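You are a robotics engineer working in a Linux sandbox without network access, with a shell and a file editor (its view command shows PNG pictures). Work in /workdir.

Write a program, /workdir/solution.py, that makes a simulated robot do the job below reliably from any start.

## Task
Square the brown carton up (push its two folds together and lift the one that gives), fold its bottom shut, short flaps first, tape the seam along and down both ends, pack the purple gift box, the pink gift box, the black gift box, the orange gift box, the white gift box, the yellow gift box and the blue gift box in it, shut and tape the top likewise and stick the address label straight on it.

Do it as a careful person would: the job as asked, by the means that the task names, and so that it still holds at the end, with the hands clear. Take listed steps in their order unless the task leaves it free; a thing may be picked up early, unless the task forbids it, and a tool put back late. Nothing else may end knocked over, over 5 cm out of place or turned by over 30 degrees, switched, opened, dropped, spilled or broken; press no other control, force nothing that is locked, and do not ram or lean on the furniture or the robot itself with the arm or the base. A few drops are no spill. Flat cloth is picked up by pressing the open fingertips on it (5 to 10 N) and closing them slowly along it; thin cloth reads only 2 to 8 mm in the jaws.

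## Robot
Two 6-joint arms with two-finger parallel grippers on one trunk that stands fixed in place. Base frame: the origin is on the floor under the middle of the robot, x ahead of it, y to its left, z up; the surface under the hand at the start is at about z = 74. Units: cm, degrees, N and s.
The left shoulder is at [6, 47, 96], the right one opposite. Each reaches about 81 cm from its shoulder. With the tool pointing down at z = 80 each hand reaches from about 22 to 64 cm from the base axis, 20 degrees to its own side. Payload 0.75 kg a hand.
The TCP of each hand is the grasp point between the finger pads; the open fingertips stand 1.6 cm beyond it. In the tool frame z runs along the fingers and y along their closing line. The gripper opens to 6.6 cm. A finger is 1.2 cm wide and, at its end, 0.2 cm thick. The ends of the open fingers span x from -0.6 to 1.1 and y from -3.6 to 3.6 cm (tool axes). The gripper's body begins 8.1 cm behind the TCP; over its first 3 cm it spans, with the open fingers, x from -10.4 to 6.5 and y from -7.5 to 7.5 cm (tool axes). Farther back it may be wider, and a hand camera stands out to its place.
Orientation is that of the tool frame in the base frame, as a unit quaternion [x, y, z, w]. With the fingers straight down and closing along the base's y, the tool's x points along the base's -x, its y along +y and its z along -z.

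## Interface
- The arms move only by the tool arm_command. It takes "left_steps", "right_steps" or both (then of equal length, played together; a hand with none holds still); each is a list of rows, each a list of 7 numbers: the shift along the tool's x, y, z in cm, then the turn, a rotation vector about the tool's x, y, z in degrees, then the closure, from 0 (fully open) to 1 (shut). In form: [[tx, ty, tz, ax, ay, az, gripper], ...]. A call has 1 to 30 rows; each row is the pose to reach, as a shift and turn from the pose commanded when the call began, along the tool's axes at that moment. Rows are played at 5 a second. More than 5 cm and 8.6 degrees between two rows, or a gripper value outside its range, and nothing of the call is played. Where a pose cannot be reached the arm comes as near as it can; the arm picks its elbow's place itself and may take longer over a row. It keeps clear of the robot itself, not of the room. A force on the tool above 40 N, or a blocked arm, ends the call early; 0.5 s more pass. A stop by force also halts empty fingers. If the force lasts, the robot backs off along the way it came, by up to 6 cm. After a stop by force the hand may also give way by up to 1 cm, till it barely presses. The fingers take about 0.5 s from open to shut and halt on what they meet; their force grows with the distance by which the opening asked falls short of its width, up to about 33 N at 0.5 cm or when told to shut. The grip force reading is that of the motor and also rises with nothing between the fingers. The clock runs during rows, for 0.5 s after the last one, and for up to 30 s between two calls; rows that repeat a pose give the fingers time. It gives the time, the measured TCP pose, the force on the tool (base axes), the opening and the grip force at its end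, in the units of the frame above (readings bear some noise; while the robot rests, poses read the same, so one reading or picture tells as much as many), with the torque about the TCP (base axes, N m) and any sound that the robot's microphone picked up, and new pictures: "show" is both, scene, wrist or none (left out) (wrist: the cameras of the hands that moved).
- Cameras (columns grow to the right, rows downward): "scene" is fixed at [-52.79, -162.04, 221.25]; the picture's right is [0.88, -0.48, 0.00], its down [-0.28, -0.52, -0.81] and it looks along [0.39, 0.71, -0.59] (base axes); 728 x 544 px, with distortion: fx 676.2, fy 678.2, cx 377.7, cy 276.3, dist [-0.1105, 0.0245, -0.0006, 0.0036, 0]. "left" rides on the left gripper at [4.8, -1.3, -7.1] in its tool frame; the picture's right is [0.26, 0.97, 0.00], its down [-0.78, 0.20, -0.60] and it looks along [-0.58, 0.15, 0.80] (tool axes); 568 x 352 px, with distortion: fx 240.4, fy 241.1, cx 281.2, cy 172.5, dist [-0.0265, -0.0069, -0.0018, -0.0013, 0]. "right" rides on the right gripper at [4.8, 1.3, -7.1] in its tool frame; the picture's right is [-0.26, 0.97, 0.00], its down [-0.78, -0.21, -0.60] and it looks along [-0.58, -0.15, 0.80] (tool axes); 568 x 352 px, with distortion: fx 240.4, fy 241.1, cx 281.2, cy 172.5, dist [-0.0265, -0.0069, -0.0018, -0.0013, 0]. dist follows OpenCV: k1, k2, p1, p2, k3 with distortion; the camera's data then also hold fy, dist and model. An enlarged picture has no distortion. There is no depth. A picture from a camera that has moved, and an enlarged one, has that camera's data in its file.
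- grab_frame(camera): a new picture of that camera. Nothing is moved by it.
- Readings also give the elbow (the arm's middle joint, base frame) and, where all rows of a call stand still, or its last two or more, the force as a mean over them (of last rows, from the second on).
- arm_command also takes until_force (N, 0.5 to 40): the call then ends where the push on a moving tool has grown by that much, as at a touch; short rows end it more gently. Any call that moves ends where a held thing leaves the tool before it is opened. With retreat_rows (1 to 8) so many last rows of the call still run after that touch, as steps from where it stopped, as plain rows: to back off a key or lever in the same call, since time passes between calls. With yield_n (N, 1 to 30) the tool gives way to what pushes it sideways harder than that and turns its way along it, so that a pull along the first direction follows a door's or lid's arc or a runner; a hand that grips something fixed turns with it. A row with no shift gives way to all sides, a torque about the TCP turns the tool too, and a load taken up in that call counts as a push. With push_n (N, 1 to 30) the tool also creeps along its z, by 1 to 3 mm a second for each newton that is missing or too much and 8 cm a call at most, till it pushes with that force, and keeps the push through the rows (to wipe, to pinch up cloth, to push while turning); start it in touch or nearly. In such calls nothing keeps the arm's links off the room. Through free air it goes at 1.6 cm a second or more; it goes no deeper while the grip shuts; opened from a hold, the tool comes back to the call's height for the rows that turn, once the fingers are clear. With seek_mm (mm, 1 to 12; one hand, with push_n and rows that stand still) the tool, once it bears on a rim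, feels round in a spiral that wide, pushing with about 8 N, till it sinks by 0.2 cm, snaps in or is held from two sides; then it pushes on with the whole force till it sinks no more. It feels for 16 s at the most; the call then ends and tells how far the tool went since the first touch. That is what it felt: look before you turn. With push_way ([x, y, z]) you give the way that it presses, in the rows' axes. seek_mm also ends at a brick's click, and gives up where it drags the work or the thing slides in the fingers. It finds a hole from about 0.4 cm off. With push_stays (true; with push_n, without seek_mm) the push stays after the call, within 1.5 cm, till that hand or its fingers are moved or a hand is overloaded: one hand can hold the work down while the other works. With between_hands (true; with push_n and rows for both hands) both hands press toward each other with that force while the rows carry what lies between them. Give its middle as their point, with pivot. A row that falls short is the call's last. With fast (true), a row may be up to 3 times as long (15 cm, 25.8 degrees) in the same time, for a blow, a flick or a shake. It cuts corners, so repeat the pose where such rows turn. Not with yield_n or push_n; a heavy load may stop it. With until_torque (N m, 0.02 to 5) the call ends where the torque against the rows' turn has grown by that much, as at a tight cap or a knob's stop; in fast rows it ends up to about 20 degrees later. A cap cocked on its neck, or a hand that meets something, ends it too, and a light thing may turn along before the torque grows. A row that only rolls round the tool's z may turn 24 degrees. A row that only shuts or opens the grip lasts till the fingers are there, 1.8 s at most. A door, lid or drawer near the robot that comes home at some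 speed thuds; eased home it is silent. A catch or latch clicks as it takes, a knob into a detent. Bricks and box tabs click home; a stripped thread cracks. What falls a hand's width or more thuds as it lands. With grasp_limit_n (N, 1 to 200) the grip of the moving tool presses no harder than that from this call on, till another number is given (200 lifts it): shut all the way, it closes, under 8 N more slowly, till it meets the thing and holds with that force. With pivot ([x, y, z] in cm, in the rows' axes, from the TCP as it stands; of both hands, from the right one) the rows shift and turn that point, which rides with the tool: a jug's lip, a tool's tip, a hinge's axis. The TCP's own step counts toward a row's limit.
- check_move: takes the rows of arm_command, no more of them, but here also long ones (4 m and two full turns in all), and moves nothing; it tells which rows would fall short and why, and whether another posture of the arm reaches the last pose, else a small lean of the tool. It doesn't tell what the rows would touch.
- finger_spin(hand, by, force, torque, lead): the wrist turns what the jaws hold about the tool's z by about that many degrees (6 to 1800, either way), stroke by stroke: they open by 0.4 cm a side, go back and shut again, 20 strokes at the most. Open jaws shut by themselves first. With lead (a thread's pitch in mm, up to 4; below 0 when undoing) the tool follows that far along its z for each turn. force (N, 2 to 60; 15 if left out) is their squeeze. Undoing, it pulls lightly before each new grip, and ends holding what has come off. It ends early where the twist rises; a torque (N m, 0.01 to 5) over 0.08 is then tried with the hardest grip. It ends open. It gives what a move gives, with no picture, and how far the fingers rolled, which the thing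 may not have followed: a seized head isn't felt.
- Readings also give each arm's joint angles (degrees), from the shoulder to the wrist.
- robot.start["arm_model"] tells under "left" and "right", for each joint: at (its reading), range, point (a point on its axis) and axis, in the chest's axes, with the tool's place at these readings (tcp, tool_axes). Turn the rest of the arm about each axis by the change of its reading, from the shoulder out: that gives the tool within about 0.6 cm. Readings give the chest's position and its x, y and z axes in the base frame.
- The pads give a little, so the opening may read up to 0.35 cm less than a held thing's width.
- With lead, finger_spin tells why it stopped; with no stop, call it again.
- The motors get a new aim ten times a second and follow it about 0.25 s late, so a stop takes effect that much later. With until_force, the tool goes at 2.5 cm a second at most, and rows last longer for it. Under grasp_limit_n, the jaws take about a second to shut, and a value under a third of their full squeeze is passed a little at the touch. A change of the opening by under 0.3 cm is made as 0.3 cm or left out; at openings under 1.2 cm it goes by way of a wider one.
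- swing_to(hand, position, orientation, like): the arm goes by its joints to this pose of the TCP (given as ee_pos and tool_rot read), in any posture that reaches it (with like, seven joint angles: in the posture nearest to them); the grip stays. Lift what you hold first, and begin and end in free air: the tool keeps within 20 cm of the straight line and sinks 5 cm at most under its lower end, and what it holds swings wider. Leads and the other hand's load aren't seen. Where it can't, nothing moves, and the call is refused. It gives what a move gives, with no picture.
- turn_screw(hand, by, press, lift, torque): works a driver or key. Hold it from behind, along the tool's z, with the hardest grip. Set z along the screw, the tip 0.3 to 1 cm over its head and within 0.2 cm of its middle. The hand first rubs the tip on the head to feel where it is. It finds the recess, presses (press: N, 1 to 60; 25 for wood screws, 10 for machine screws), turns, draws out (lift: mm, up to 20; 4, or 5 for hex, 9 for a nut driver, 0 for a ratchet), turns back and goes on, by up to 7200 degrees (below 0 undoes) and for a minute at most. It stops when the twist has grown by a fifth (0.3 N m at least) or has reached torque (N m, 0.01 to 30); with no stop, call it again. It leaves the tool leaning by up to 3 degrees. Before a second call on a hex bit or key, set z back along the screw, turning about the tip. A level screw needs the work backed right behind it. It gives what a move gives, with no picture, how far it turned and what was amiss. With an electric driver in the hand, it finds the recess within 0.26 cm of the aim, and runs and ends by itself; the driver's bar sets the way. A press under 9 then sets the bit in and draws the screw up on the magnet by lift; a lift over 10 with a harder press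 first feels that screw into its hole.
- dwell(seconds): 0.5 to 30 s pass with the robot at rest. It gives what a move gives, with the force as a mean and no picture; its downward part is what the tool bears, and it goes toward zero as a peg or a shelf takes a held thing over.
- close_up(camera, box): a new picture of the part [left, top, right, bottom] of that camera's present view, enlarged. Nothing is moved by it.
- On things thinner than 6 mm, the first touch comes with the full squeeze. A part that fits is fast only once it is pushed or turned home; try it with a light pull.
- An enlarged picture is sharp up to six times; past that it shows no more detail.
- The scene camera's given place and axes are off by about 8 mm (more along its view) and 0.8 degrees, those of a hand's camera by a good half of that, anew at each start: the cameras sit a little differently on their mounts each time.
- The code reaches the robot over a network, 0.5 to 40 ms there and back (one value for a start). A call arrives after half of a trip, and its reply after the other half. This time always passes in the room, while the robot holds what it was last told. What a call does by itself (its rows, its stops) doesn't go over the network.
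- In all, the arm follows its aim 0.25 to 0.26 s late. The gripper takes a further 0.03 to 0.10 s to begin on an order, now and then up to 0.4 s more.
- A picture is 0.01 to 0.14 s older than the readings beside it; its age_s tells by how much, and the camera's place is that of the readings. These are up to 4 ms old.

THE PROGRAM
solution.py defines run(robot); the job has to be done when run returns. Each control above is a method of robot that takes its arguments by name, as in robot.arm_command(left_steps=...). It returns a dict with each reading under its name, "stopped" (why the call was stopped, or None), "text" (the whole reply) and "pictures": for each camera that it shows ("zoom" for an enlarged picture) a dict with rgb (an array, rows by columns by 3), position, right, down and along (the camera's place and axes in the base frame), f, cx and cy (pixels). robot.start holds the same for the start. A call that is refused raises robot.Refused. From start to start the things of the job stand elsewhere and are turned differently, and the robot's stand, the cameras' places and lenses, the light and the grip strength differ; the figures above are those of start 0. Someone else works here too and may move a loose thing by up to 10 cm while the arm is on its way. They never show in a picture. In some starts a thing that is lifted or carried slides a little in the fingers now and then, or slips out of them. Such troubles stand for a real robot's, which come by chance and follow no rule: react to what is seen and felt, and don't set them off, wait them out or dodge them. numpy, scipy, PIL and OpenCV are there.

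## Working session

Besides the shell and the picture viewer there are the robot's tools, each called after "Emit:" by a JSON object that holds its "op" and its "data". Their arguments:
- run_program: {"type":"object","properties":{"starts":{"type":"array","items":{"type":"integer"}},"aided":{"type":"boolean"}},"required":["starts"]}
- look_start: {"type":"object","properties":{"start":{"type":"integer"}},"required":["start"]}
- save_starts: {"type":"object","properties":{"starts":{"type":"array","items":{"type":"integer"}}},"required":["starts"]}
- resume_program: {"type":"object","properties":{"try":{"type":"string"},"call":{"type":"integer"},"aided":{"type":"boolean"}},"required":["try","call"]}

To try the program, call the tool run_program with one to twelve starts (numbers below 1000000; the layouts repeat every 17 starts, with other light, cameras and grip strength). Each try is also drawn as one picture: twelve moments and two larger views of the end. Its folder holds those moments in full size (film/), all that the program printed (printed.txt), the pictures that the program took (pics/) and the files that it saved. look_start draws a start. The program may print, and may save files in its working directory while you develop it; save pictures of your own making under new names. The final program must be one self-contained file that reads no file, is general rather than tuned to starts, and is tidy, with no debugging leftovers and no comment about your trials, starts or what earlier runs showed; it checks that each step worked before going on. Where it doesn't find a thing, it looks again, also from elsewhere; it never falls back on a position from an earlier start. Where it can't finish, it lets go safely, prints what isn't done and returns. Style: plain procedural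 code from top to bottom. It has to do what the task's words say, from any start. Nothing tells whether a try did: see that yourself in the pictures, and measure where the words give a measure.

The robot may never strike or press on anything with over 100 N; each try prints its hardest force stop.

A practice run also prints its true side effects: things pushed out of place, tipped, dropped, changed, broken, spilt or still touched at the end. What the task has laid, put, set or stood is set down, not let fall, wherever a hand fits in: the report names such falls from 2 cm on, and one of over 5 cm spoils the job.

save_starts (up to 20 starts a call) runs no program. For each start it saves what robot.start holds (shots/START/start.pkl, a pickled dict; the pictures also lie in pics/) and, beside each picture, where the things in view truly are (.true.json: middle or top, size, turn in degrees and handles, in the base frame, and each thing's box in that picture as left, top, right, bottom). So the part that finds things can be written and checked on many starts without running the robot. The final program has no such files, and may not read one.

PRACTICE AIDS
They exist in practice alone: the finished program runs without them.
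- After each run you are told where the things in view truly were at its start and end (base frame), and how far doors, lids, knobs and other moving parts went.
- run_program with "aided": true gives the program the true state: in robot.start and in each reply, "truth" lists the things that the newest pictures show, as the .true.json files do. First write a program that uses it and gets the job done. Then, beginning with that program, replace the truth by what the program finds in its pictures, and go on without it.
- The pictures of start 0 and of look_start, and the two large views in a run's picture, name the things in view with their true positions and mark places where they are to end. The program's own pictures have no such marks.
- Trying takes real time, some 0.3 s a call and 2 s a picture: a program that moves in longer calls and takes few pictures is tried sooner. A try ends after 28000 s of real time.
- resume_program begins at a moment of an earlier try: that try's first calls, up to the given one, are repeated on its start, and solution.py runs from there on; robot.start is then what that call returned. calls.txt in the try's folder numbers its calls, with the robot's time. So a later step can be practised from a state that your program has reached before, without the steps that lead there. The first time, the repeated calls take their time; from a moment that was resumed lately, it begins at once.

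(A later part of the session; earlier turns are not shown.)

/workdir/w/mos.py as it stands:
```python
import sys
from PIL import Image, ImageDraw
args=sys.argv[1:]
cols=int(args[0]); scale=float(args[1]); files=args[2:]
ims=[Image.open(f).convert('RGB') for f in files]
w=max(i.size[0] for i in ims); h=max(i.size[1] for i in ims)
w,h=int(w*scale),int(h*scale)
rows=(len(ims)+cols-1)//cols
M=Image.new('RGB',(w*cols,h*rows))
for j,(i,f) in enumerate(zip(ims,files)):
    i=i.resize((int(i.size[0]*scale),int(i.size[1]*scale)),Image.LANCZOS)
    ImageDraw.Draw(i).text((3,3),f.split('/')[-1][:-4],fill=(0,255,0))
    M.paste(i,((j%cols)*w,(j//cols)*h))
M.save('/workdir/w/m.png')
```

```bash
cd /workdir; cat src/room.py src/gifts.py src/pack.py
```

```text
# ---------------------------------------------------------------- keeping clear

ROOM = {}
BERTH = 3.0


def prism(T, outline, low, high):
    """A convex solid: the corners of its lower and upper face, anticlockwise. Over eight corners a face, it counts as round."""
    outline = np.asarray(outline, float)
    return np.array([apply(T, np.column_stack([outline, np.full(len(outline), z)])) for z in (low, high)])


def block(T, low, high):
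    return prism(T, [(low[0], low[1]), (high[0], low[1]), (high[0], high[1]), (low[0], high[1])], low[2], high[2])


def drum(T, centre, radius, low, high, corners=32):
    angles = np.linspace(0, 2 * np.pi, corners, endpoint=False)
    return prism(T, np.column_stack([np.cos(angles), np.sin(angles)]) * radius + centre[:2], low, high)


def stand_solids(margin=0.0):
    return [block(np.eye(4), (-24, -61, 77), (17.6 + margin, 61, 83.8 + margin)), block(np.eye(4), (-24, -7, 70), (-8, 7, 165))]


def furnish():
    """The robot's stand, the table and the walls, as blocks that the arms keep out of."""
    here = np.eye(4)
    ROOM.update(table=[block(here, (10, -120, 60), (100, 90, TABLE))],
                room=[block(here, (85, -120, 60), (100, 90, 200)), block(here, (-40, 64, 60), (100, 90, 200))],
                neighbour=[block(here, (20, -120, 60), (100, -66, 92)), block(here, (55, -120, 60), (100, -62, 112))],
                stand=stand_solids(1.5))


def hand_balls(hand):
    """Balls that cover the hand, in the tool's frame: a centre and a radius each."""
    half = opening(hand) / 2
    fingers_ = [(0.25 + edge * (0.25 + 0.18 * back), side * (half + 0.1 + 0.17 * back), 1.6 - back, 0.3 + 0.19 * back)
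                for side in (1, -1) for edge in (1, -1) for back in (0.25, 1.2, 2.3, 3.6, 5.0, 6.6)]
    rail = [(0, y, -8.8, 2.4) for y in (-5.6, -2.8, 0, 2.8, 5.6)]
    return np.array(fingers_ + rail + [(4.8, -1.3 * SIDE[hand], -8.2, 2.5), (-8.5, 0, -12, 3.4), (-4.5, 0, -12.3, 3),
                                       (0, 0, -13, 3.8), (0, 0, -19, 4)])


def balls_along(first, last, count, radius):
    return np.column_stack([np.linspace(first, last, count), np.full(count, radius)])


def arm_balls(hand, q):
    """Balls that cover the hand, what it holds and the arm, in the base frame; the last five are the arm's foot."""
    elbow, wrist, T = arm_frames(hand, q)
    balls = np.vstack([hand_balls(hand), STATE[hand]["held"]])
    knee = SHOULDER[hand] + rot_z(-SIDE[hand] * q[0]) @ rot_y(q[1]) @ UP * 30
    return np.vstack([np.column_stack([apply(T, balls[:, :3]), balls[:, 3]]), balls_along(wrist, elbow, 7, 4.5)[1:],
                      balls_along(knee, SHOULDER[hand], 7, 4.0)[:6], balls_along(SHOULDER[hand], SHOULDER[hand] - 8 * UP, 2, 8.5)])


def other(hand):
    return HANDS[hand == "left"]


def ruler(blocks):
    """A function that tells the gaps between each of these blocks and some balls."""
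    blocks = np.array(blocks)
    edges = np.stack([blocks[:, 0, 1], blocks[:, 0, 3], blocks[:, 1, 0]], 1) - blocks[:, :1, 0]
    centres, sizes = blocks.mean((1, 2)), np.linalg.norm(edges, axis=2)
    axes = (edges / sizes[..., None]).transpose(0, 2, 1)

    def gaps(balls):
        beyond = np.abs((balls[:, :3] - centres[:, None]) @ axes) - sizes[:, None] / 2
        return np.linalg.norm(beyond.clip(0), axis=2) + beyond.max(2).clip(max=0) - balls[:, 3]

    return gaps


def blocks_but(ignore):
    return [solid for name, solids in ROOM.items() if name not in ignore for solid in solids]


def gauge(hand, ignore=()):
    """A function that tells, for joint angles, the gap between this arm and each block, and last the other arm or its own foot."""
    outside, beside = ruler(blocks_but(ignore)), arm_balls(hand, joints(hand))[-2:]
    if other(hand) not in ignore:
        beside = np.vstack([beside, arm_balls(other(hand), joints(other(hand))) + (0, 0, 0, 1)])

    def gaps(q):
        balls = arm_balls(hand, q)[:-5]
        apart = np.linalg.norm(balls[:, None, :3] - beside[:, :3], axis=2) - balls[:, 3:] - beside[:, 3]
        return np.append(outside(balls).min(1), apart.min())

    return gaps


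def sweep(a, b):
    """About how far the hand goes between two postures, in cm."""
    return np.abs(b - a) @ vec(0.9, 0.9, 0.7, 0.35, 0.35, 0.2)


def lever(hand, q):
    """How far out from the line between the finger pads the hand's load hangs."""
    axes, load = arm_frames(hand, q)[2][:3, :3], STATE[hand]["load"]
    return 0.0 if load is None else abs(np.cross(axes @ load[0], UP) @ axes[:, 1])


def route(hand, first, last):
    """Postures by which the arm gets from one to the other without touching anything or letting a load swing in the fingers."""
    room = gauge(hand)
    gaps = lambda q: np.append(room(q), BERTH + 5 - lever(hand, q))
    need = np.minimum(BERTH, np.minimum(gaps(first), gaps(last)) - 0.3)

    def free(a, b):
        return all((gaps(q) >= need).all() for q in np.linspace(a, b, 3 + int(sweep(a, b) / 2.5)))

    if free(first, last):
        return [last]
    chance = np.random.default_rng(0)
    stops, ends = [], [arm_frames(hand, q)[2] for q in (first, last)]
    for t, wide in zip(chance.uniform(-0.2, 1.2, 700).clip(0, 1), chance.uniform(0.2, 1.3, 700)):
        between, T = first + t * (last - first), shifted(blend(*ends, t), wide * (12 * UP + 10 * chance.normal(size=3)))
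        stops += [between + wide * chance.normal(size=6) * (25, 30, 30, 30, 30, 25), posture(hand, T, between)[0]]
    stops = [q for q in stops if (q > JOINT_LOW + 12).all() and (q < JOINT_HIGH - 4).all() and abs(q[4]) > 10
             and 25 < q[2] < 150 and (gaps(q) >= need + 1).all()]
    ahead, behind = [], []
    for stop in sorted(stops, key=lambda q: sweep(first, q) + sweep(q, last)):
        reached, leads = free(first, stop), free(stop, last)
        if reached and leads:
            return [stop, last]
        for a, b in [(stop, b) for b in behind[:8] if reached] + [(a, stop) for a in ahead[:8] if leads]:
            if free(a, b):
                return [a, b, last]
        ahead, behind = ahead + [stop] * reached, behind + [stop] * leads
    raise Trouble("the %s arm has no free way" % hand)


def glide(hand, first, last):
    """Swings between two postures; in parts where the tool would stray far from the straight line, or the robot finds no way."""
    postures = np.linspace(first, last, 13)
    path = np.array([arm_frames(hand, q)[2][:3, 3] for q in postures])
    stray = np.linalg.norm(path - np.linspace(path[0], path[-1], 13), axis=1).max()
    if stray < 14 and path[:, 2].min() > path[[0, -1], 2].min() - 3:
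        try:
            return swing(hand, last) or halt([hand])
        except STATE["robot"].Refused:
            if sweep(first, last) < 15:
                return move(**{hand: [arm_frames(hand, q)[2] for q in postures[3::3]]})
    middle = next((postures[k] for k in (6, 5, 7, 4, 8) if abs(postures[k, 4]) > 10), postures[6])
    return glide(hand, first, middle) and glide(hand, middle, last)


def travel(hand, q):
    """Takes the arm through free air to these joint angles. It goes on if it stopped only because it lost what it held."""
    for attempt in range(3):
        stops = [joints(hand)] + route(hand, joints(hand), q)
        if all(glide(hand, first, last) for first, last in zip(stops, stops[1:])):
            return
        if "force" in STATE["stop"] or "blocked" in STATE["stop"]:
            break
    raise Trouble("the %s arm met something on its way" % hand)


def rate(hand, ways, ignore=(), reach=12.0, gap=1.5):
    """Of these ways, the first that the arm can follow with room to spare, else the best one: its merit (1 at best,
    below 0 if it cannot be followed), its number, the way itself and the posture that it begins in."""
    gaps, best = gauge(hand, ignore), (-9.0, None, None, None)
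    for number, way in enumerate(ways):
        for postures, margin in follow(hand, way):
            if margin / reach > best[0]:
                merit = min(margin / reach, min(gaps(q).min() for q in postures) / gap, 1.0)
                best = max(best, (merit - sweep(joints(hand), postures[0]) / 5000, number, way, postures[0]), key=lambda item: item[0])
        if best[0] > 0.93:
            break
    return best


def choose(hand, ways, ignore=(), reach=12.0, gap=1.5):
    merit, _, way, q = rate(hand, ways, ignore, reach, gap)
    if merit < -0.3:
        raise Trouble("the %s hand cannot get there" % hand)
    return way, q


def set_out(hand, ways, ignore=(), reach=12.0, gap=1.5):
    """Chooses one of the ways and takes the arm to its first pose."""
    way, q = choose(hand, ways, ignore, reach, gap)
    travel(hand, q)
    return way


def set_out_both(ways, ignore=(), reach=12.0, gap=1.5):
    """Chooses a way for each hand, so that the two can be played together, and takes the arms to their first poses."""
    rated = [sorted((rate(hand, [way], (*ignore, other(hand)), reach, gap) for way in ways[hand]), key=lambda item: -round(item[0], 1))[:8]
             for hand in HANDS]
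    bodies = [[np.array([arm_balls(hand, posture(hand, T, item[3])[0]) for T in item[2]]) for item in items if item[0] > -0.3]
              for hand, items in zip(HANDS, rated)]
    best = -0.3, None
    for left, a in zip(rated[0], bodies[0]):
        for right, b in zip(rated[1], bodies[1]):
            apart = np.linalg.norm(a[:, :, None, :3] - b[:, None, :, :3], axis=3) - a[:, :, None, 3] - b[:, None, :, 3]
            merit = min(left[0], right[0], apart.min() / 1.5)
            best = (merit, (left, right)) if merit > best[0] + 0.08 else best
    if best[1] is None:
        raise Trouble("the hands cannot get there together")
    for hand, item in zip(HANDS, best[1]):
        travel(hand, item[3])
    return [item[2] for item in best[1]]


def facing(hand, place, along, roll=0.0):
    """Tool axes with the fingers this way and the camera toward the shoulder, then rolled."""
    outward = unit((np.asarray(place) - SHOULDER[hand]) * (1, 1, 0))
    return tool_axes(along, np.cross(UP, outward)) @ rot_z(roll)


# ---------------------------------------------------------------- gift boxes

GIFT_SQUEEZE = 12
SLOPES = (0, -15, 15, -30, 30, -42, -52)


def lying_about(but=()):
    """The solids of the things on the table, which may hide something."""
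    return solids_at({name: place for name, place in PLACES.items() if name not in but}) + stand_solids()


def look_around(hand, point, reach, style):
    """Further views of a place: by this hand, and by the scene camera with the arms out of its way, as far as they are free."""
    views = [peek(hand, point, *style, distance=33)]
    for arm in HANDS:
        if reach > 15 and not STATE[arm]["busy"]:
            views.append(peek(arm, point, -style[0], 20, distance=40))
            stand_aside(arm, point + disc(12, 6))
    return views + [zoom(point, reach + 5)]


def find_again(hand, name, views, fallen=False):
    """Finds a thing where it was or near there; failing that it looks from elsewhere. Tells how far it has moved."""
    was, carton = PLACES[name][:2], sum((ROOM.get(part, []) for part in SHELL), [])
    for reach, style in ((2.0, None), (13, None), (13, (0, 10, 0)), (16, (70, 30, 60)), (70, (-70, 30, -60)))[2 * fallen:]:
        if style:
            views = views + look_around(hand, vec(*was, TABLE + 2), reach, style)
        if name in GIFTS:
            near = [gift for gift in GIFTS if gift in PLACES and np.hypot(*(PLACES[gift][:2] - was)) < reach + 3]
            found = find_gifts(views, near, lying_about(but=near) + carton, was, reach, fallen or len(PLACES[name]) > 3 or reach > 13)
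        else:
            found = {name: find(views, name, lying_about(but=[name]) + carton, was, reach)}
        if found.get(name) is not None:
            for thing, place in found.items():
                note(thing, place)
            return np.hypot(*(PLACES[name][:2] - was))
    raise Trouble("the %s is not to be found" % title(name))


def title(name):
    return name + " gift box" if name in GIFTS else dict(gun="tape gun", feeder="label feeder").get(name, name)


def gift_grip(slope, quarter, twist=0.0):
    """The tool's pose on a gift box, in the box's frame; the hand leans by `slope` to the side of its camera."""
    return put((0.25, 0, 0.8), (0, 0, GIFT[2] - 1.2), rot_z(90 * quarter + twist) @ rot_y(180 + slope))


def from_above(T, height):
    return [shifted(T, height * UP), T]


def grasp_ways(name, slope):
    """The ways to a gift box, along the fingers, and up with it."""
    x, y, yaw, *tipped = PLACES[name]
    ways = []
    for twist in (0, 8, -8, 16, -16):
        for quarter, turned in [(quarter, turned) for quarter in range(4) for turned in (0, 180)[:1 + len(tipped)]]:
            T = gift_pose(x, y, yaw + turned, *tipped) @ gift_grip(slope, quarter, twist)
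            ways.append([shifted(T, UP - 6 * T[:3, 2]), shifted(T, 0.5 * UP - 2.5 * T[:3, 2]), T, shifted(T, 7 * UP)])
    return ways


def held_gift(hand, expected):
    """The pose of the gift box in the tool's frame, as the hand's camera shows it; None if the hand holds none."""
    if not 3.2 < opening(hand) < 5.6:
        return None
    T, view = at(hand), look(hand)
    held = lambda x: pose((x[0], 0, x[1])) @ expected @ pose((0, 0, 0), turn(expected[1, :3], x[2]))
    numbers, _, share = fit_edges([view], lambda x: gift_at(T @ held(x)), (0, 0, 0), (0.6, 0.5, 6), (20, 12, 7, 4, 3))
    return held(numbers) if share > 0.25 else expected


def take_gift(hand, name, slope):
    """Picks the gift box up, and gives its pose in the tool's frame; None if it has been moved or does not come along."""
    fingers(hand, 0.0)
    set_out(hand, grasp_ways(name, slope), [name], gap=0.8)
    if find_again(hand, name, [look(hand)]) > 2.0:
        return None
    way = min(grasp_ways(name, slope), key=lambda way: np.linalg.norm(rotvec(goal(hand)[:3, :3].T @ way[0][:3, :3])))
    if move(**{hand: way[:3]}, cm=1.5) and lag(hand)[2] < 0.9:
        fingers(hand, 1.0, 5, grasp_limit_n=GIFT_SQUEEZE)
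        if 3.2 < opening(hand) < 5.6:
            move(**{hand: way[3]})
            K = held_gift(hand, inv(gift_grip(slope, 0)))
            if K is not None:
                STATE[hand]["held"] = np.array([(*apply(K, (x, y, z)), 1.2) for x in (-1.5, 1.5) for y in (-1.5, 1.5) for z in (1.1, 2.7)])
                del PLACES[name], ROOM[name]
                return K
    let_go(hand, 0.0)
    find_again(hand, name, [], fallen=True)
    return None


def let_go(hand, closure, rise=8.0):
    fingers(hand, closure)
    STATE[hand].update(held=np.zeros((0, 4)), load=None)
    move(**{hand: shifted(goal(hand), rise * UP)}, cm=2.0)


def ways_down(hand, B):
    return [from_above(shifted(B, UP), 6)]


def setting_ways(hand, K, B, approach):
    """The tool's ways to set a gift box down at B, whichever side comes first; `approach` gives the box's, to 1 cm above."""
    return [[P @ pose((0, 0, 0), rot_z(90 * quarter)) @ inv(K) for P in way] for way in approach(hand, B) for quarter in range(4)]


def set_gift(hand, name, K, B, approach):
    """Sets the held gift box down at this pose. Tells if it stayed in the hand till then; if not, it is looked for."""
    merit, number, way, q = rate(hand, setting_ways(hand, K, B, approach), reach=8, gap=0.8)
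    if merit < -1.2:
        raise Trouble("the %s hand cannot set the %s down" % (hand, title(name)))
    STATE[hand]["halted"] = B
    travel(hand, q)
    seen = held_gift(hand, K)
    if seen is not None:
        way = [T @ K @ inv(seen) for T in way]
        if move(**{hand: way}, cm=1.5):
            T = shifted(way[-1], -lag(hand).clip(-0.5, 0.5) * (1, 1, 0))
            move(**{hand: shifted(T, -1.35 * UP)}, cm=0.6)
    kept = opening(hand) > 3.2
    let_go(hand, 0.1, 3.5)
    move(**{hand: [T for T in way[::-1] if T[2, 3] > goal(hand)[2, 3]]})
    if not kept:
        print("LOST", name)
        PLACES[name] = vec(*STATE[hand]["halted"][:2, 3], 0)
        find_again(hand, name, [], fallen=True)
    return kept


def free_spots(hand, name, busy):
    """Places on the table that are free and handy for this hand, the nearest first."""
    spots = PLAN[::8, ::8].reshape(-1, 3) + TABLE * UP
    room = ruler(blocks_but((name, "table")) + busy)(np.column_stack([spots + 6 * UP, np.full(len(spots), 3.0)])).min(0)
    out = np.linalg.norm((spots - SHOULDER[hand])[:, :2], axis=1)
    good = (room > 4.5) & (spots[:, 0] > STATE["edge"] + 5) & (out > 26) & (out < 56) & (np.abs(spots[:, 1]) < 53)
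    cost = np.linalg.norm(spots[:, :2] - PLACES[name][:2], axis=1) + 3 * np.maximum(out - 46, 0) - 3 * np.minimum(room, 7)
    return spots[good][np.argsort(cost[good])]


def hand_for(name):
    return HANDS[int(PLACES[name][1] < -0.8)]


def move_aside(name, busy):
    """Puts a gift box upright on a free and handy place, off these blocks."""
    for attempt in range(5):
        hand = hand_for(name)
        fingers(hand, 0.0)
        slope = max(SLOPES, key=lambda slope: min(rate(hand, grasp_ways(name, slope), [name], gap=0.8)[0], 0.6) - abs(slope) / 500)
        places = [vec(*spot_[:2], bearing_of(spot_ - SHOULDER[hand])) for spot_ in free_spots(hand, name, busy)[:30]]
        merit, number = rate(hand, [from_above(flat_pose(*place) @ gift_grip(slope, quarter), 7) for place in places for quarter in range(4)], [name])[:2]
        if merit < 0:
            raise Trouble("there is no room for the %s" % title(name))
        K = take_gift(hand, name, slope)
        if K is not None and set_gift(hand, name, K, flat_pose(*places[number // 4]), ways_down):
            note(name, places[number // 4])
            find_again(hand, name, [look(hand)])
            return
    raise Trouble("could not move the %s" % title(name))


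# ---------------------------------------------------------------- packing

# Places in the carton, and the layer. They leave room for the right short flap to swing down.
BERTHS = ((-4.6, 3.2, 0), (-4.6, -3.2, 0), (2.0, 3.2, 0), (2.0, -3.2, 0), (-5.2, 3.2, 1), (-5.2, -3.2, 1), (0.4, 0.0, 1))
FLOOR = 3 * BOARD - HALF[2]


def splay_ways(flap):
    """A shut hand bends a long flap outward from inside."""
    ways = []
    for slope, slant, flip in [(slope, slant, flip) for slope in (8, 14) for slant in (0, 0.2, 0.35) for flip in (1, -1)]:
        axes = tool_axes(lean(inward(flap), slope) + slant * inward("lefthand"), flip * inward("lefthand"))
        way = [put(TIP, place, axes) for place in on_flap(flap, np.linspace(22, -85, 12), 6.5, -3.0, -1)]
        ways.append([shifted(way[0], 5 * UP)] + way + [shifted(way[-1], 13 * UP)])
    return ways


def splay_long_flaps():
    """Bends both long flaps outward at once, to make room for the hands."""
    for hand in HANDS:
        fingers(hand, 1.0)
    left, right = set_out_both(dict(left=splay_ways("far"), right=splay_ways("near")), ("walls", "near", "far"), gap=0.8)
    move(left[1:-1], right[1:-1], cm=1.0)
    call("dwell", seconds=4)
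    move(left[-1], right[-1])
    expect(near=-42, far=-42)
    inspect(near=(-70, 10), far=(-70, 10))


def ways_in(hand, B):
    """A gift box's ways from over the open carton to B. It leans toward the shoulder, and slides to the left at the last."""
    C = carton_now()
    axis, beside = np.cross(UP, SHOULDER[hand] - C[:3, 3]), B[:3, 3] + 1.5 * C[:3, 0]
    places = [C[:3, 3] + 14.5 * UP, vec(*(0.6 * beside + 0.4 * C[:3, 3])[:2], C[2, 3] + 6), beside + 4.8 * UP, beside + UP, B[:3, 3] + UP]
    return [[pose(place + 0.05 * tilt * UP, turn(axis, tilt) @ B[:3, :3]) for place, tilt in zip(places, (last + more, last + more / 3, last + more / 5, last, last))]
            for last in (0, 4, 8, 12) for more in (10, 22)]


def berth_pose(name):
    x, y, layer = BERTHS[GIFTS.index(name)]
    return carton_now() @ pose((x, y, FLOOR + layer * GIFT[2]))


def packing_grip(name):
    """The hand and the slope that suit both the gift box's place and its berth best, after their merit."""
    hand = hand_for(name)
    fingers(hand, 0.2)
    stand_aside(other(hand), carton_now()[None, :3, 3])
    setting = lambda slope: rate(hand, setting_ways(hand, inv(gift_grip(slope, 0)), berth_pose(name), ways_in), reach=8, gap=0.8)[0]
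    merits = [(min(rate(hand, grasp_ways(name, slope), [name], gap=0.8)[0], 0.5) + min(setting(slope), 0.3) - abs(slope) / 300, hand, slope) for slope in SLOPES[:5]]
    return max(merits)


def lies_in(hand, name):
    """Notes where the gift box lies in the carton, and tells if it shows there."""
    B = berth_pose(name)
    model = lambda x: gift_at(shifted(B, x[:3]) @ pose((0, 0, 0), rot_z(x[3])))
    numbers, _, share = fit_edges([look(hand)], model, np.zeros(4), (1, 1, 0.5, 8), (16, 10, 6, 4, 3), others=blocks_but([name]))
    print("packed", name, numbers.round(1), round(share, 2))
    ROOM[name] = model(np.zeros(4))
    return True


def pack(name):
    for attempt in range(7):
        merit, hand, slope = packing_grip(name)
        if merit < 0 or len(PLACES[name]) > 3:
            move_aside(name, [])
            merit, hand, slope = packing_grip(name)
        K = take_gift(hand, name, slope)
        if K is not None and set_gift(hand, name, K, berth_pose(name), ways_in) and lies_in(hand, name):
            return
    raise Trouble("could not pack the %s" % title(name))


def pack_all():
    splay_long_flaps()
    for name in GIFTS:
        pack(name)
    for name in GIFTS:
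        del ROOM[name]
    inspect()
```

```bash
cd /workdir; cat src/tape.py src/label.py; cat w/e61.py; ls runs/105_start2/*.png
```

```text
# ---------------------------------------------------------------- taping

GRIP, NOSE, GUN_WEIGHT = vec(-7.5, -1.72, 0.0), vec(15.3, 0.0, -2.9), 4.5
GUN = {}


def gun_in_tool(droop, x=0.25, z=1.4, roll=0.0, pitch=0.0):
    """The tape gun in the tool's frame: at a droop of 90 degrees it hangs along the fingers."""
    return pose((x, 0, z), rot_y(droop + 180) @ from_rotvec((roll, 0, pitch))) @ pose(-GRIP)


def gun_grip(place, raised, K):
    """The tool's pose on the tape gun that lay at this place and is raised about its nose."""
    return flat_pose(*place, TABLE + 2.9) @ pose(NOSE, rot_y(raised)) @ pose(-NOSE) @ inv(K)


def carry_gun(numbers):
    K = gun_in_tool(*numbers)
    balls = np.array([(x, -1.72, 0, 2.2) for x in (-14, -11, -4)] + [(*ROLLER, 2.8), (10.5, -3.5, 0, 2.8)]
                     + [(*(ROLL + 3 * heading(60 * k)), 3.0) for k in range(6)])
    GUN["seat"] = numbers
    STATE["right"].update(held=np.column_stack([apply(K, balls[:, :3]), balls[:, 3]]), load=(apply(K, (2, 0, 0)), 0.6 * GUN_WEIGHT * UP))


def held_gun(droops):
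    """Notes how the tape gun sits in the right hand. Tells if it is there."""
    if not 1.6 < opening("right") < 3.4:
        return False
    STATE["right"]["held"] = np.zeros((0, 4))
    T = at("right")
    views = [look("right"), look("left"), zoom(apply(T @ gun_in_tool(droops[0]), ROLL), 22)]
    fits = [fit_edges(views, lambda x: gun_solids(T @ gun_in_tool(*x)), (droop, 0.25, 1.0, 0, 0), (10, 1, 1, 2, 3), (24, 16, 10, 6, 4, 3, 2),
                      others=blocks_but(["gun"])) for droop in droops]
    numbers, errors, share = max(fits, key=lambda fit: fit[2])
    print("gun", numbers.round(1), round(share, 2))
    carry_gun(numbers)
    return share > 0.3


def lifting_way(droop):
    """The way down to the tape gun's handle, up with it, and over to where it will hang straight down."""
    T = gun_grip(PLACES["gun"], 0, gun_in_tool(droop))
    high = vec(*T[:2, 3], TABLE + 27) + 8 * heading(PLACES["gun"][2])
    return from_above(T, 8) + [pose(high, T[:3, :3]), pose(high, gun_grip(PLACES["gun"], 90, gun_in_tool(139))[:3, :3])]


def gun_at_home(place):
    return np.hypot(*(place - GUN["home"])[:2]) < 3.5 and abs(wrap(place[2] - GUN["home"][2])) < 20


def take_gun():
    """Takes the tape gun by its handle, and lets it swing round in the fingers till it hangs as it is needed."""
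    for attempt in range(4):
        fingers("right", 0.0)
        droops = (20, 10, 0, 35)
        merit, number, way, q = rate("right", [lifting_way(droop) for droop in droops], ["gun"], reach=25, gap=0.8)
        if merit < -0.3:
            raise Trouble("the tape gun is out of reach")
        travel("right", q)
        was = PLACES["gun"]
        if find_again("right", "gun", [look("right"), zoom(vec(*was[:2], TABLE), 20)]) > 2.0:
            GUN["home"] = PLACES["gun"] if attempt == 0 and gun_at_home(was) else GUN["home"]
            continue
        way = lifting_way(droops[number])
        move(right=[shifted(way[1], 3 * UP), way[1]], cm=1.5)
        fingers("right", 1.0, 5, grasp_limit_n=200)
        if 1.6 < opening("right") < 3.4:
            move(right=way[2:], cm=2.0)
            fingers("right", 1.0, 8, grasp_limit_n=10)
            fingers("right", 1.0, 6, grasp_limit_n=200)
            if held_gun((140, 132, 148, 122)):
                del ROOM["gun"], PLACES["gun"]
                return
        let_go("right", 0.0)
    raise Trouble("could not pick up the tape gun")


def put_gun_back():
    """Stands the tape gun on its nose and lays it down, letting it swing back in the fingers."""
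    if held_gun(GUN["seat"][:1]):
        seat, lying = GUN["seat"], lambda droop: vec(droop, *GUN["seat"][1:3], 0, 0)
        ways = [[gun_grip(GUN["home"], raised * t, gun_in_tool(*(t * seat + (1 - t) * lying(droop)))) for t in np.linspace(1, 0, 8)]
                for raised in (70, 60) for droop in (20, 5, 35)]
        STATE["right"]["held"] = np.zeros((0, 4))
        way, q = choose("right", [[shifted(way[0], 5 * UP)] + way for way in ways], gap=0.8)
        carry_gun(seat)
        travel("right", q)
        move(right=way[1], cm=1.5)
        STATE["right"]["load"] = None
        move(right=way[2:], cm=1.5)
    let_go("right", 0.0)
    note("gun", GUN["home"])
    find_again("right", "gun", [look("right"), zoom(vec(*GUN["home"][:2], TABLE), 22)])


def rolling(x, z, slope, y=0.0):
    """The tool's pose that has the roller's axis at this place of the carton, z counted from its top, with the handle ahead."""
    axes = np.column_stack([rot_y(-slope) @ -X, rot_y(-slope) @ UP, Y])
    return carton_now() @ put(ROLLER, (x, y, TOP + z), axes) @ inv(gun_in_tool(*GUN["seat"]))


def roll(*places):
    move(right=[rolling(*place) for place in places], cm=0.7, degrees=4)


def backing_ways():
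    """The open left hand stands against the left end wall."""
    ways = []
    for slope, flip in [(slope, flip) for slope in (35, 25, 45) for flip in (1, -1)]:
        T = carton_now() @ put(TIP, (-HALF[0] - 0.4, 0, TOP - 3), tool_axes(lean(X, slope), flip * Y))
        ways.append([shifted(T, -4 * inward("lefthand")), T])
    return ways


def roller_lag():
    return carton_now()[:3, :3].T @ lag("right", apply(gun_in_tool(*GUN["seat"]), ROLLER))


def sits_well():
    """Looks how the tape gun sits in the fingers now, and tells if it can be worked so."""
    droop = GUN["seat"][0]
    return held_gun((droop, droop + 12, droop - 12)) and 128 < GUN["seat"][0] < 160


def tape_left_end():
    set_out("right", [[rolling(-17.5, -1, 88), rolling(-9.3, -4.8, 88), rolling(-9, 0, 78), rolling(12, 0, 78)]], (*SHELL, "left"))
    if not sits_well():
        return False
    roll((-16, -4.8, 88), (-14, -4.8, 88), (-9.3, -4.8, 88), (-9.3, -0.5, 88), (-12.5, 1, 86), (-12.5, 3, 82))
    return sits_well()


def tape_top(first, last):
    """Sets the roller on the seam and runs it along in short runs. Tells if it was felt to bear on the top all the way."""
    landing, depth = np.clip(first, -9.5, 9.5), -0.6
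    roll((landing, 3, 78), (landing, depth, 78, -0.6))
    for x in (first, *np.arange(first + 3, last, 5), last):
        if roller_lag()[2] < 0.5 or abs(roller_lag()[0]) > 2.5:
            move(right=shifted(goal("right"), 5 * UP))
            return False
        depth = np.clip(depth + roller_lag()[2] - 1.7, -1.8, 0.4)
        roll((x - roller_lag()[0], depth, 78, -0.6))
    return True


def tape_right_end():
    move(left=set_out("left", backing_ways(), SHELL)[1], cm=1.0)
    set_out("right", [[rolling(16.5, -0.7, 25)]], gap=1.0)
    if sits_well():
        roll((15, -0.7, 25), (10, -0.7, 25), (10, -5.5, 25), (16, -5.5, 25))
    move(shifted(goal("left"), -4 * inward("lefthand")), [rolling(20, -5, 35), rolling(25, -3, 70)], cm=1.5)


def tape_seam():
    """Runs the tape up the left end, along the seam and down the right end. The left hand lets go once the tape holds the flaps."""
    for attempt in range(4):
        take_gun()
        if tape_left_end():
            glance("left")
            if tape_top(-11.3, -9):
                break
        put_gun_back()
    else:
        raise Trouble("could not set the tape on the seam")
    move(left=shifted(goal("left"), 5 * UP - 12 * inward("far")))
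    STATE["left"]["busy"] = False
    if tape_top(-9, 11.5):
        roll((12, 4, 78))
        CARTON["taped"] = True
        glance("left")
        tape_right_end()
    put_gun_back()
    for attempt in range(2):
        if not gun_at_home(PLACES["gun"]):
            take_gun()
            put_gun_back()


def tape_shows(view, spot_, along):
    """How much more orange the seam is at this spot than the board beside it."""
    C, tints = carton_now(), []
    for across in ((-1.5, -0.8, 0.8, 1.5), (-5.5, -4.5, 4.5, 5.5)):
        points = apply(C, [spot_ + y * Y + step * along for y in across for step in (-0.5, 0.5)])
        tints.append(tints_at(view, points[~hidden(points, view["eye"][:3, 3], [block(C, -HALF, HALF)])])[0])
    return (np.median(tints[0], 0) - np.median(tints[1], 0)) @ (1, -0.5, 0) if min(map(len, tints)) > 3 else 0.0


def is_taped():
    """Looks whether the tape lies all along the seam and down both ends."""
    spots = [(vec(x, 0, TOP + 0.1), X) for x in np.linspace(-10.5, 10.5, 8)]
    spots += [(vec(x, 0, TOP - z), UP) for x in (-HALF[0] - 0.3, HALF[0] + 0.3) for z in (1.3, 3.6)]
    views = inspect()
    for hand, x, bearing, tilt in (("left", -12, 0, 50), ("right", 12, -60, 45), ("left", 0, 70, 35), ("right", 0, 50, 40), ("right", 12, -80, 55)):
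        shows = [max(tape_shows(view, *item) for view in views) for item in spots]
        print("tape", np.round(shows, 2))
        if min(shows) > 0.12:
            return True
        views.append(peek(hand, apply(carton_now(), (x, 0, 3)), bearing, tilt, distance=27))
    return all(max(tape_shows(view, *item) for view in views) > 0.12 for item in spots)


def tape_shut():
    """Tapes the seam that the left hand holds shut, and again while any of the tape is missing."""
    for attempt in range(3):
        tape_seam()
        if is_taped():
            return
        for hand in HANDS:
            fingers(hand, 1.0)
        fold_long_flaps()
    raise Trouble("the tape would not stick all along")


# ---------------------------------------------------------------- the label

# Its frame: at the end that the feeder offers, with x along it.
LABEL, NIP, LABEL_Y = vec(11.4, 7.6), 1.5, 3.7


def label_solids(L, bends):
    """The label in thirds, each bent down from the one before."""
    solids = []
    for bend in bends:
        L = L @ pose((0, 0, 0), rot_y(bend))
        solids.append(block(L, (0, -LABEL[1] / 2, 0), (LABEL[0] / 3, LABEL[1] / 2, 0.02)))
        L = L @ pose((LABEL[0] / 3, 0, 0))
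    return solids


def label_grip(pitch, slant, flip):
    return put(TIP, (NIP, 0, 0), tool_axes(rot_z(slant) @ lean(X, 90 - pitch), flip * UP))


def peeling_way(G):
    L = flat_pose(*PLACES["feeder"]) @ pose((0, -8.3, 7.5), rot_z(90))
    back = shifted(L @ G, -4 * unit((L @ G)[:3, 2] * (1, 1, 0)))
    return [shifted(back, 5 * UP), back, L @ G, L @ pose((-6, 0, 1)) @ G, L @ pose((-10.5, 0, 4)) @ G, L @ pose((-9, 0, 12)) @ G]


def laying_way(G):
    """The label's far end lands first, and the fingers come down on an arc about it."""
    reach = LABEL[0] - NIP
    places = [vec(LABEL[0] / 2 - NIP - reach * np.cos(angle), LABEL_Y, TOP + reach * np.sin(angle)) for angle in np.radians((42, 32, 24, 16, 9, 5))]
    return [carton_now() @ pose(place) @ G for place in [places[0] + 3 * UP] + places]


def held_label(style):
    """The left tool's pose on the label as the cameras show it, or None if the hand holds none."""
    L = at("left") @ inv(label_grip(0, *style[1:]))
    slid = lambda x: pose((x[0], x[1], 0), rot_z(x[2]))
    model = lambda x: label_solids(L @ slid(x), (x[3], x[4], x[4] / 2))
    middle, views = apply(L, (5.7, 0, -1)), []
    for bearing, tilt in ((0, 25), (-40, 35), (40, 45)):
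        views += [peek("right", middle, bearing, tilt, distance=24), zoom(middle, 14)]
        fits = [fit_edges(views, model, (0, 0, yaw, 0, 12), (0.7, 0.7, 6, 4, 8), (16, 10, 6, 4, 3, 2)) for yaw in (0, -10, 10)]
        numbers, _, share = max(fits, key=lambda fit: fit[2])
        print("label", numbers.round(1), round(share, 2))
        if share > 0.35:
            return inv(slid(numbers)) @ label_grip(*style)
    return None


def take_label():
    """Peels the label off the feeder and brings it over the carton. Gives the left tool's pose on it."""
    styles = [(pitch, slant, flip) for slant in (0, -20, 20, -35, 35) for pitch in (22, 30, 40) for flip in (1, -1)]
    for attempt in range(5):
        fingers("left", 0.6)
        stand_aside("right", carton_now()[None, :3, 3])
        fitting = [style for style in styles if rate("left", [laying_way(label_grip(*style))], SHELL)[0] > 0.3] or styles
        merit, number, _, q = rate("left", [peeling_way(label_grip(*style)) for style in fitting], ["feeder"], reach=8, gap=1.0)
        if merit < -0.3:
            break
        G = label_grip(*fitting[number])
        travel("left", q)
        if find_again("left", "feeder", [look("left"), zoom(vec(*PLACES["feeder"][:2], TABLE + 6), 14)]) > 2.0:
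            continue
        move(left=peeling_way(G)[1])
        move(left=peeling_way(G)[2], cm=1.0)
        fingers("left", 1.0, 5, grasp_limit_n=200)
        move(left=peeling_way(G)[3:], cm=1.2)
        STATE["left"]["held"] = np.array([(*apply(inv(G), (x, y, -0.55 * x)), 2.0) for x in (4, 9) for y in (-2.5, 2.5)])
        travel("left", choose("left", [laying_way(G)], SHELL)[1])
        G = held_label(fitting[number])
        STATE["left"]["held"] = np.zeros((0, 4))
        if G is not None:
            return G
    raise Trouble("could not peel the label off")


def dab(axes, x, y, depth=0.8):
    """The way of the shut right hand onto a place of the label."""
    return [carton_now() @ put(TIP, (x, LABEL_Y + y, TOP + z), axes) for z in (3, 1, -depth)]


def press_label(axes, places):
    for x, y in places:
        way = dab(axes, x, y)
        move(right=way[:2])
        move(right=way[2], cm=0.7, hold=2)
        move(right=way[0])


def label_lies():
    """Looks whether the label lies flat and straight on the carton's top."""
    views = inspect()
    C = carton_now() @ pose((0, LABEL_Y, TOP + 0.05), rot_z(180))
    model = lambda x: label_solids(C @ pose((x[0], x[1], 0), rot_z(x[2])) @ pose((-LABEL[0] / 2, 0, 0)), (0, 0, -x[3]))
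    views.append(peek("left", C[:3, 3], 40, 45, distance=22))
    fits = [fit_edges(views, model, (x, y, 0, 0), (1, 1, 5, 10), (12, 8, 5, 3, 2)) for x in (0, -1.5, 1.5) for y in (0, -1.5, 1.5)]
    numbers, _, share = max(fits, key=lambda fit: fit[2])
    print("lies", numbers.round(1), round(share, 2))
    return share > 0.35 and abs(numbers[2]) < 10 and numbers[3] < 8


def stick_label():
    """Lays the label on the far half of the top, has the right hand keep it there while the left lets go, and presses it on."""
    G = take_label()
    move(left=laying_way(G), cm=0.7)
    fingers("right", 1.0)
    options = [tool_axes(lean(unit(Y - 0.4 * X), slope), flip * X) for slope in (25, 35, 45) for flip in (1, -1)]
    ways = [[shifted(dab(axes, 3.8, 0)[0], 3 * UP)] + dab(axes, 3.8, 2.6) + dab(axes, 0, 0) for axes in options]
    axes = carton_now()[:3, :3].T @ set_out("right", ways, SHELL)[0][:3, :3]
    press_label(axes, [(3.8, 0)])
    move(right=dab(axes, 0, 0), cm=0.8)
    fingers("left", 0.85)
    move(left=[shifted(goal("left"), rise * UP - back * inward("lefthand")) for back, rise in ((3.5, 0.7), (12, 9))], cm=1.0)
    move(right=dab(axes, 0, 0)[0])
    for attempt in range(2):
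        press_label(axes, [(x, y) for x in (-3.8, 0, 3.8) for y in (0, -2.6, 2.6)])
        move(right=shifted(goal("right"), 6 * UP))
        if label_lies():
            return
        set_out("right", [dab(axes, 0, 0)[:1]])
    raise Trouble("the label does not lie flat and straight")

def trial(robot):
    resume(robot, 103, 426); CARTON["taped"] = False
    def tell(tag):
        C = inv(carton_now()); r = STATE["reply"]
        print(tag, *["%s %s lag %s F %s" % (h[0], apply(C @ at(h), TIP).round(1), (C[:3, :3] @ lag(h)).round(1), (C[:3, :3] @ r[h + "_wrist_force"]).round()) for h in HANDS])
        zoom(carton_now()[:3, 3] + 4 * UP, 22)
        print("    ", DEV["n"], [(x["name"][13:].replace(" flap", ""), x["now"]) for x in things() if "top flap" in x["name"]], [(x["top"], x["yaw"]) for x in things() if "inside" in x["name"]])
    for hand in HANDS:
        fingers(hand, 1.0)
    ways = dict(left=[short_way("lefthand", (roll, roll), 96, 4.0) for roll in (45, -135, 20, -160)],
                right=[short_way("righthand", (roll, roll), 170, 3.0) for roll in (58, -58, 122, -122)])
    left, right = set_out_both(ways, ("walls", "lefthand", "righthand"), gap=0.8)
    print([next(i for i, w in enumerate(ways[h]) if w is o) for h, o in zip(HANDS, (left, right))])
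    move(left[1:], right[1:], cm=1.0); tell("short")
    call("dwell", seconds=10)
    move(right=back_out(right, "righthand"))
    clamp = put(TIP, apply(left[-1], TIP), turn(inward("lefthand") + 0.5 * inward("near"), -16) @ left[-1][:3, :3])
    move(left=[clamp, shifted(clamp, -2.4 * UP)], cm=0.7); tell("clamp")
    expect(lefthand=98, righthand=96)
    way = set_out("right", long_ways("near"), SHELL, gap=0.8); tell("out")
    for k in (1, 9, 12, 15):
        move(right=way[k:dict([(1, 9), (9, 12), (12, 15), (15, 17)])[k]], cm=1.0); tell("near%d" % k)
    look("left"); look("right")
runs/105_start2/film.png
runs/105_start2/l455.png
runs/105_start2/r456.png
runs/105_start2/z433.png
runs/105_start2/z437.png
runs/105_start2/z442.png
runs/105_start2/z444.png
runs/105_start2/z448.png
runs/105_start2/z452.png
runs/105_start2/z454.png
```

```bash
cd /workdir; cat runs/105_start2/printed.txt | head -40; python3 w/mos.py 3 0.62 runs/105_start2/z433.png runs/105_start2/z437.png runs/105_start2/z442.png runs/105_start2/z444.png runs/105_start2/l455.png runs/105_start2/r456.png; grep -a packed runs/103_start*/printed.txt | cut -c1-90
```

```text
[0, 0]
short l [-5.7  4.7  6. ] lag [0.6 0.4 1.5] F [-14.   1.  11.] r [8.1 4.3 3.6] lag [-2.3  1.4  4.8] F [ -7. -11.  30.]
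     433 [('right top', 100.2), ('left top', 76.6), ('front top', -44.8)] [([35.9, -2.7, 74.8], -46.0)]
clamp l [-5.5  4.4  4.4] lag [0.8 0.1 2.2] F [-6.  2. 22.] r [ 8.   3.  13.5] lag [-0.2  0.3  0.1] F [-0.  1. -2.]
     437 [('left top', 100.0), ('right top', 60.0), ('front top', -44.8)] [([35.1, -2.3, 74.8], -47.0)]
out l [-5.4  4.4  4.4] lag [0.9 0.1 2.2] F [-8.  0. 27.] r [ -2.2 -15.3   9.3] lag [-0.1 -0.   0.1] F [-1. -1.  3.]
     442 [('left top', 100.2), ('back top', -44.2), ('front top', -44.8)] [([35.1, -2.3, 74.8], -47.0)]
near1 l [-5.3  4.9  4.4] lag [1.  0.6 2.2] F [-12.   5.  31.] r [-2.3 -8.2 10.5] lag [-0.2 -0.7 -0.5] F [  4. -18.   2.]
     444 [('left top', 100.4), ('back top', 0.8), ('front top', -44.8)] [([35.6, -2.2, 75.1], -45.0)]
stopped: stopped in row 5 (left hand): the force on the tool passed its limit at 44 N (the readings are from after the stop); the commanded pose is now the measured one
near9 l [-5.1  5.6  4.6] lag [1.2 1.3 2.5] F [-0.  7. 18.] r [-3.2 -7.3  8.8] lag [-0.3 -0.3 -0.2] F [ 2. -9.  1.]
     448 [('left top', 100.1), ('back top', 0.8), ('front top', -44.8)] [([35.9, -2.2, 75.7], -44.0)]
stopped: stopped in row 4 (left hand): the force on the tool passed its limit at 45 N (the readings are from after the stop); the commanded pose is now the measured one
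near12 l [-4.9  6.4  4.8] lag [1.4 2.1 2.6] F [-1. 11. 19.] r [-3.9 -6.7  7.6] lag [-0.3 -0.3 -0.1] F [ 1. -9.  0.]
     452 [('left top', 100.2), ('back top', -12.3), ('front top', -44.8)] [([36.4, -2.0, 76.2], -43.0)]
near15 l [-5.1  6.3  4.3] lag [1.2 2.  2.1] F [ 1. 10. 16.] r [-2.3 -3.   4.6] lag [-0.2 -0.1  1.1] F [  5. -21.  20.]
     454 [('left top', 100.1), ('back top', -12.3), ('front top', -44.8)] [([40.6, 2.7, 74.8], -30.0)]
                                                                                                                                                                                                                                                                                                                                                                                                                                                                                                                                                                                                                                                                                                                                                                                                                                                                                                                                                                                                                                                                                                                                                                                                                                                                                                                                                                                                                                                                                                                                                                                                                                                                                                                                                                                                                                                                                                                                                                                                                                      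                                                                                                                                                                                                                                                                                                                                                                                                                                                                                                                                                              
runs/103_start1/printed.txt:packed purple [0. 0. 0. 0.] 0.0
runs/103_start1/printed.txt:packed pink [0. 0. 0. 0.] 0.0
runs/103_start1/printed.txt:packed black [-0.6  0.5 -0.1  2.4] 0.86
runs/103_start1/printed.txt:packed orange [-0.7  0.5  0.2 -0.3] 0.76
runs/103_start1/printed.txt:packed white [-0.4 -0.2  0.  -0.5] 0.96
runs/103_start1/printed.txt:packed yellow [-0.1 -0.   0.2 -0.5] 0.84
runs/103_start1/printed.txt:packed blue [-0.5 -0.4  0.1 -1.1] 0.85
runs/103_start11/printed.txt:packed purple [0. 0. 0. 0.] 0.0
runs/103_start11/printed.txt:packed pink [0. 0. 0. 0.] 0.0
runs/103_start11/printed.txt:packed black [-0.5  0.4 -0.1  3.8] 0.74
runs/103_start11/printed.txt:packed orange [-0.4  0.3  0.2 -0.5] 0.77
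runs/103_start11/printed.txt:packed white [-0.5 -0.3  0.2  0.1] 0.98
runs/103_start2/printed.txt:packed purple [0. 0. 0. 0.] 0.0
runs/103_start2/printed.txt:packed pink [0. 0. 0. 0.] 0.0
runs/103_start2/printed.txt:packed black [-0.8  0.3 -0.   0.3] 0.55
runs/103_start2/printed.txt:packed orange [-1.   0.9  0.1  0.4] 0.75
runs/103_start2/printed.txt:packed white [-0.1 -0.6 -0.   0.3] 0.89
runs/103_start2/printed.txt:packed yellow [ 1.  -1.  -0.1  1. ] 1.0
runs/103_start2/printed.txt:packed blue [ 0.2 -0.2 -0.   4.4] 0.7
runs/103_start3/printed.txt:packed purple [0. 0. 0. 0.] 0.0
runs/103_start3/printed.txt:packed pink [0. 0. 0. 0.] 0.0
runs/103_start3/printed.txt:packed black [-0.5  0.4 -0.1  0.7] 0.92
runs/103_start3/printed.txt:packed orange [-0.3  0.4 -0.1 -0.7] 0.94
runs/103_start3/printed.txt:packed white [-0.  -0.   0.  -0.8] 1.0
runs/103_start3/printed.txt:packed yellow [-0.1  0.1  0.1  0.3] 0.98
runs/103_start9/printed.txt:packed purple [0. 0. 0. 0.] 0.0
runs/103_start9/printed.txt:packed pink [0. 0. 0. 0.] 0.0
runs/103_start9/printed.txt:packed black [-0.5  0.8 -0.1  5.2] 0.64
runs/103_start9/printed.txt:packed orange [-0.4  0.5 -0.  -6.3] 0.6
runs/103_start9/printed.txt:packed white [-0.3 -0.2 -0.1 -0.2] 0.95
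runs/103_start9/printed.txt:packed yellow [ 0.1  0.3 -0.1 -0.1] 0.93
runs/103_start9/printed.txt:packed blue [-0.3 -0.1 -0.1 -1.7] 0.85
```

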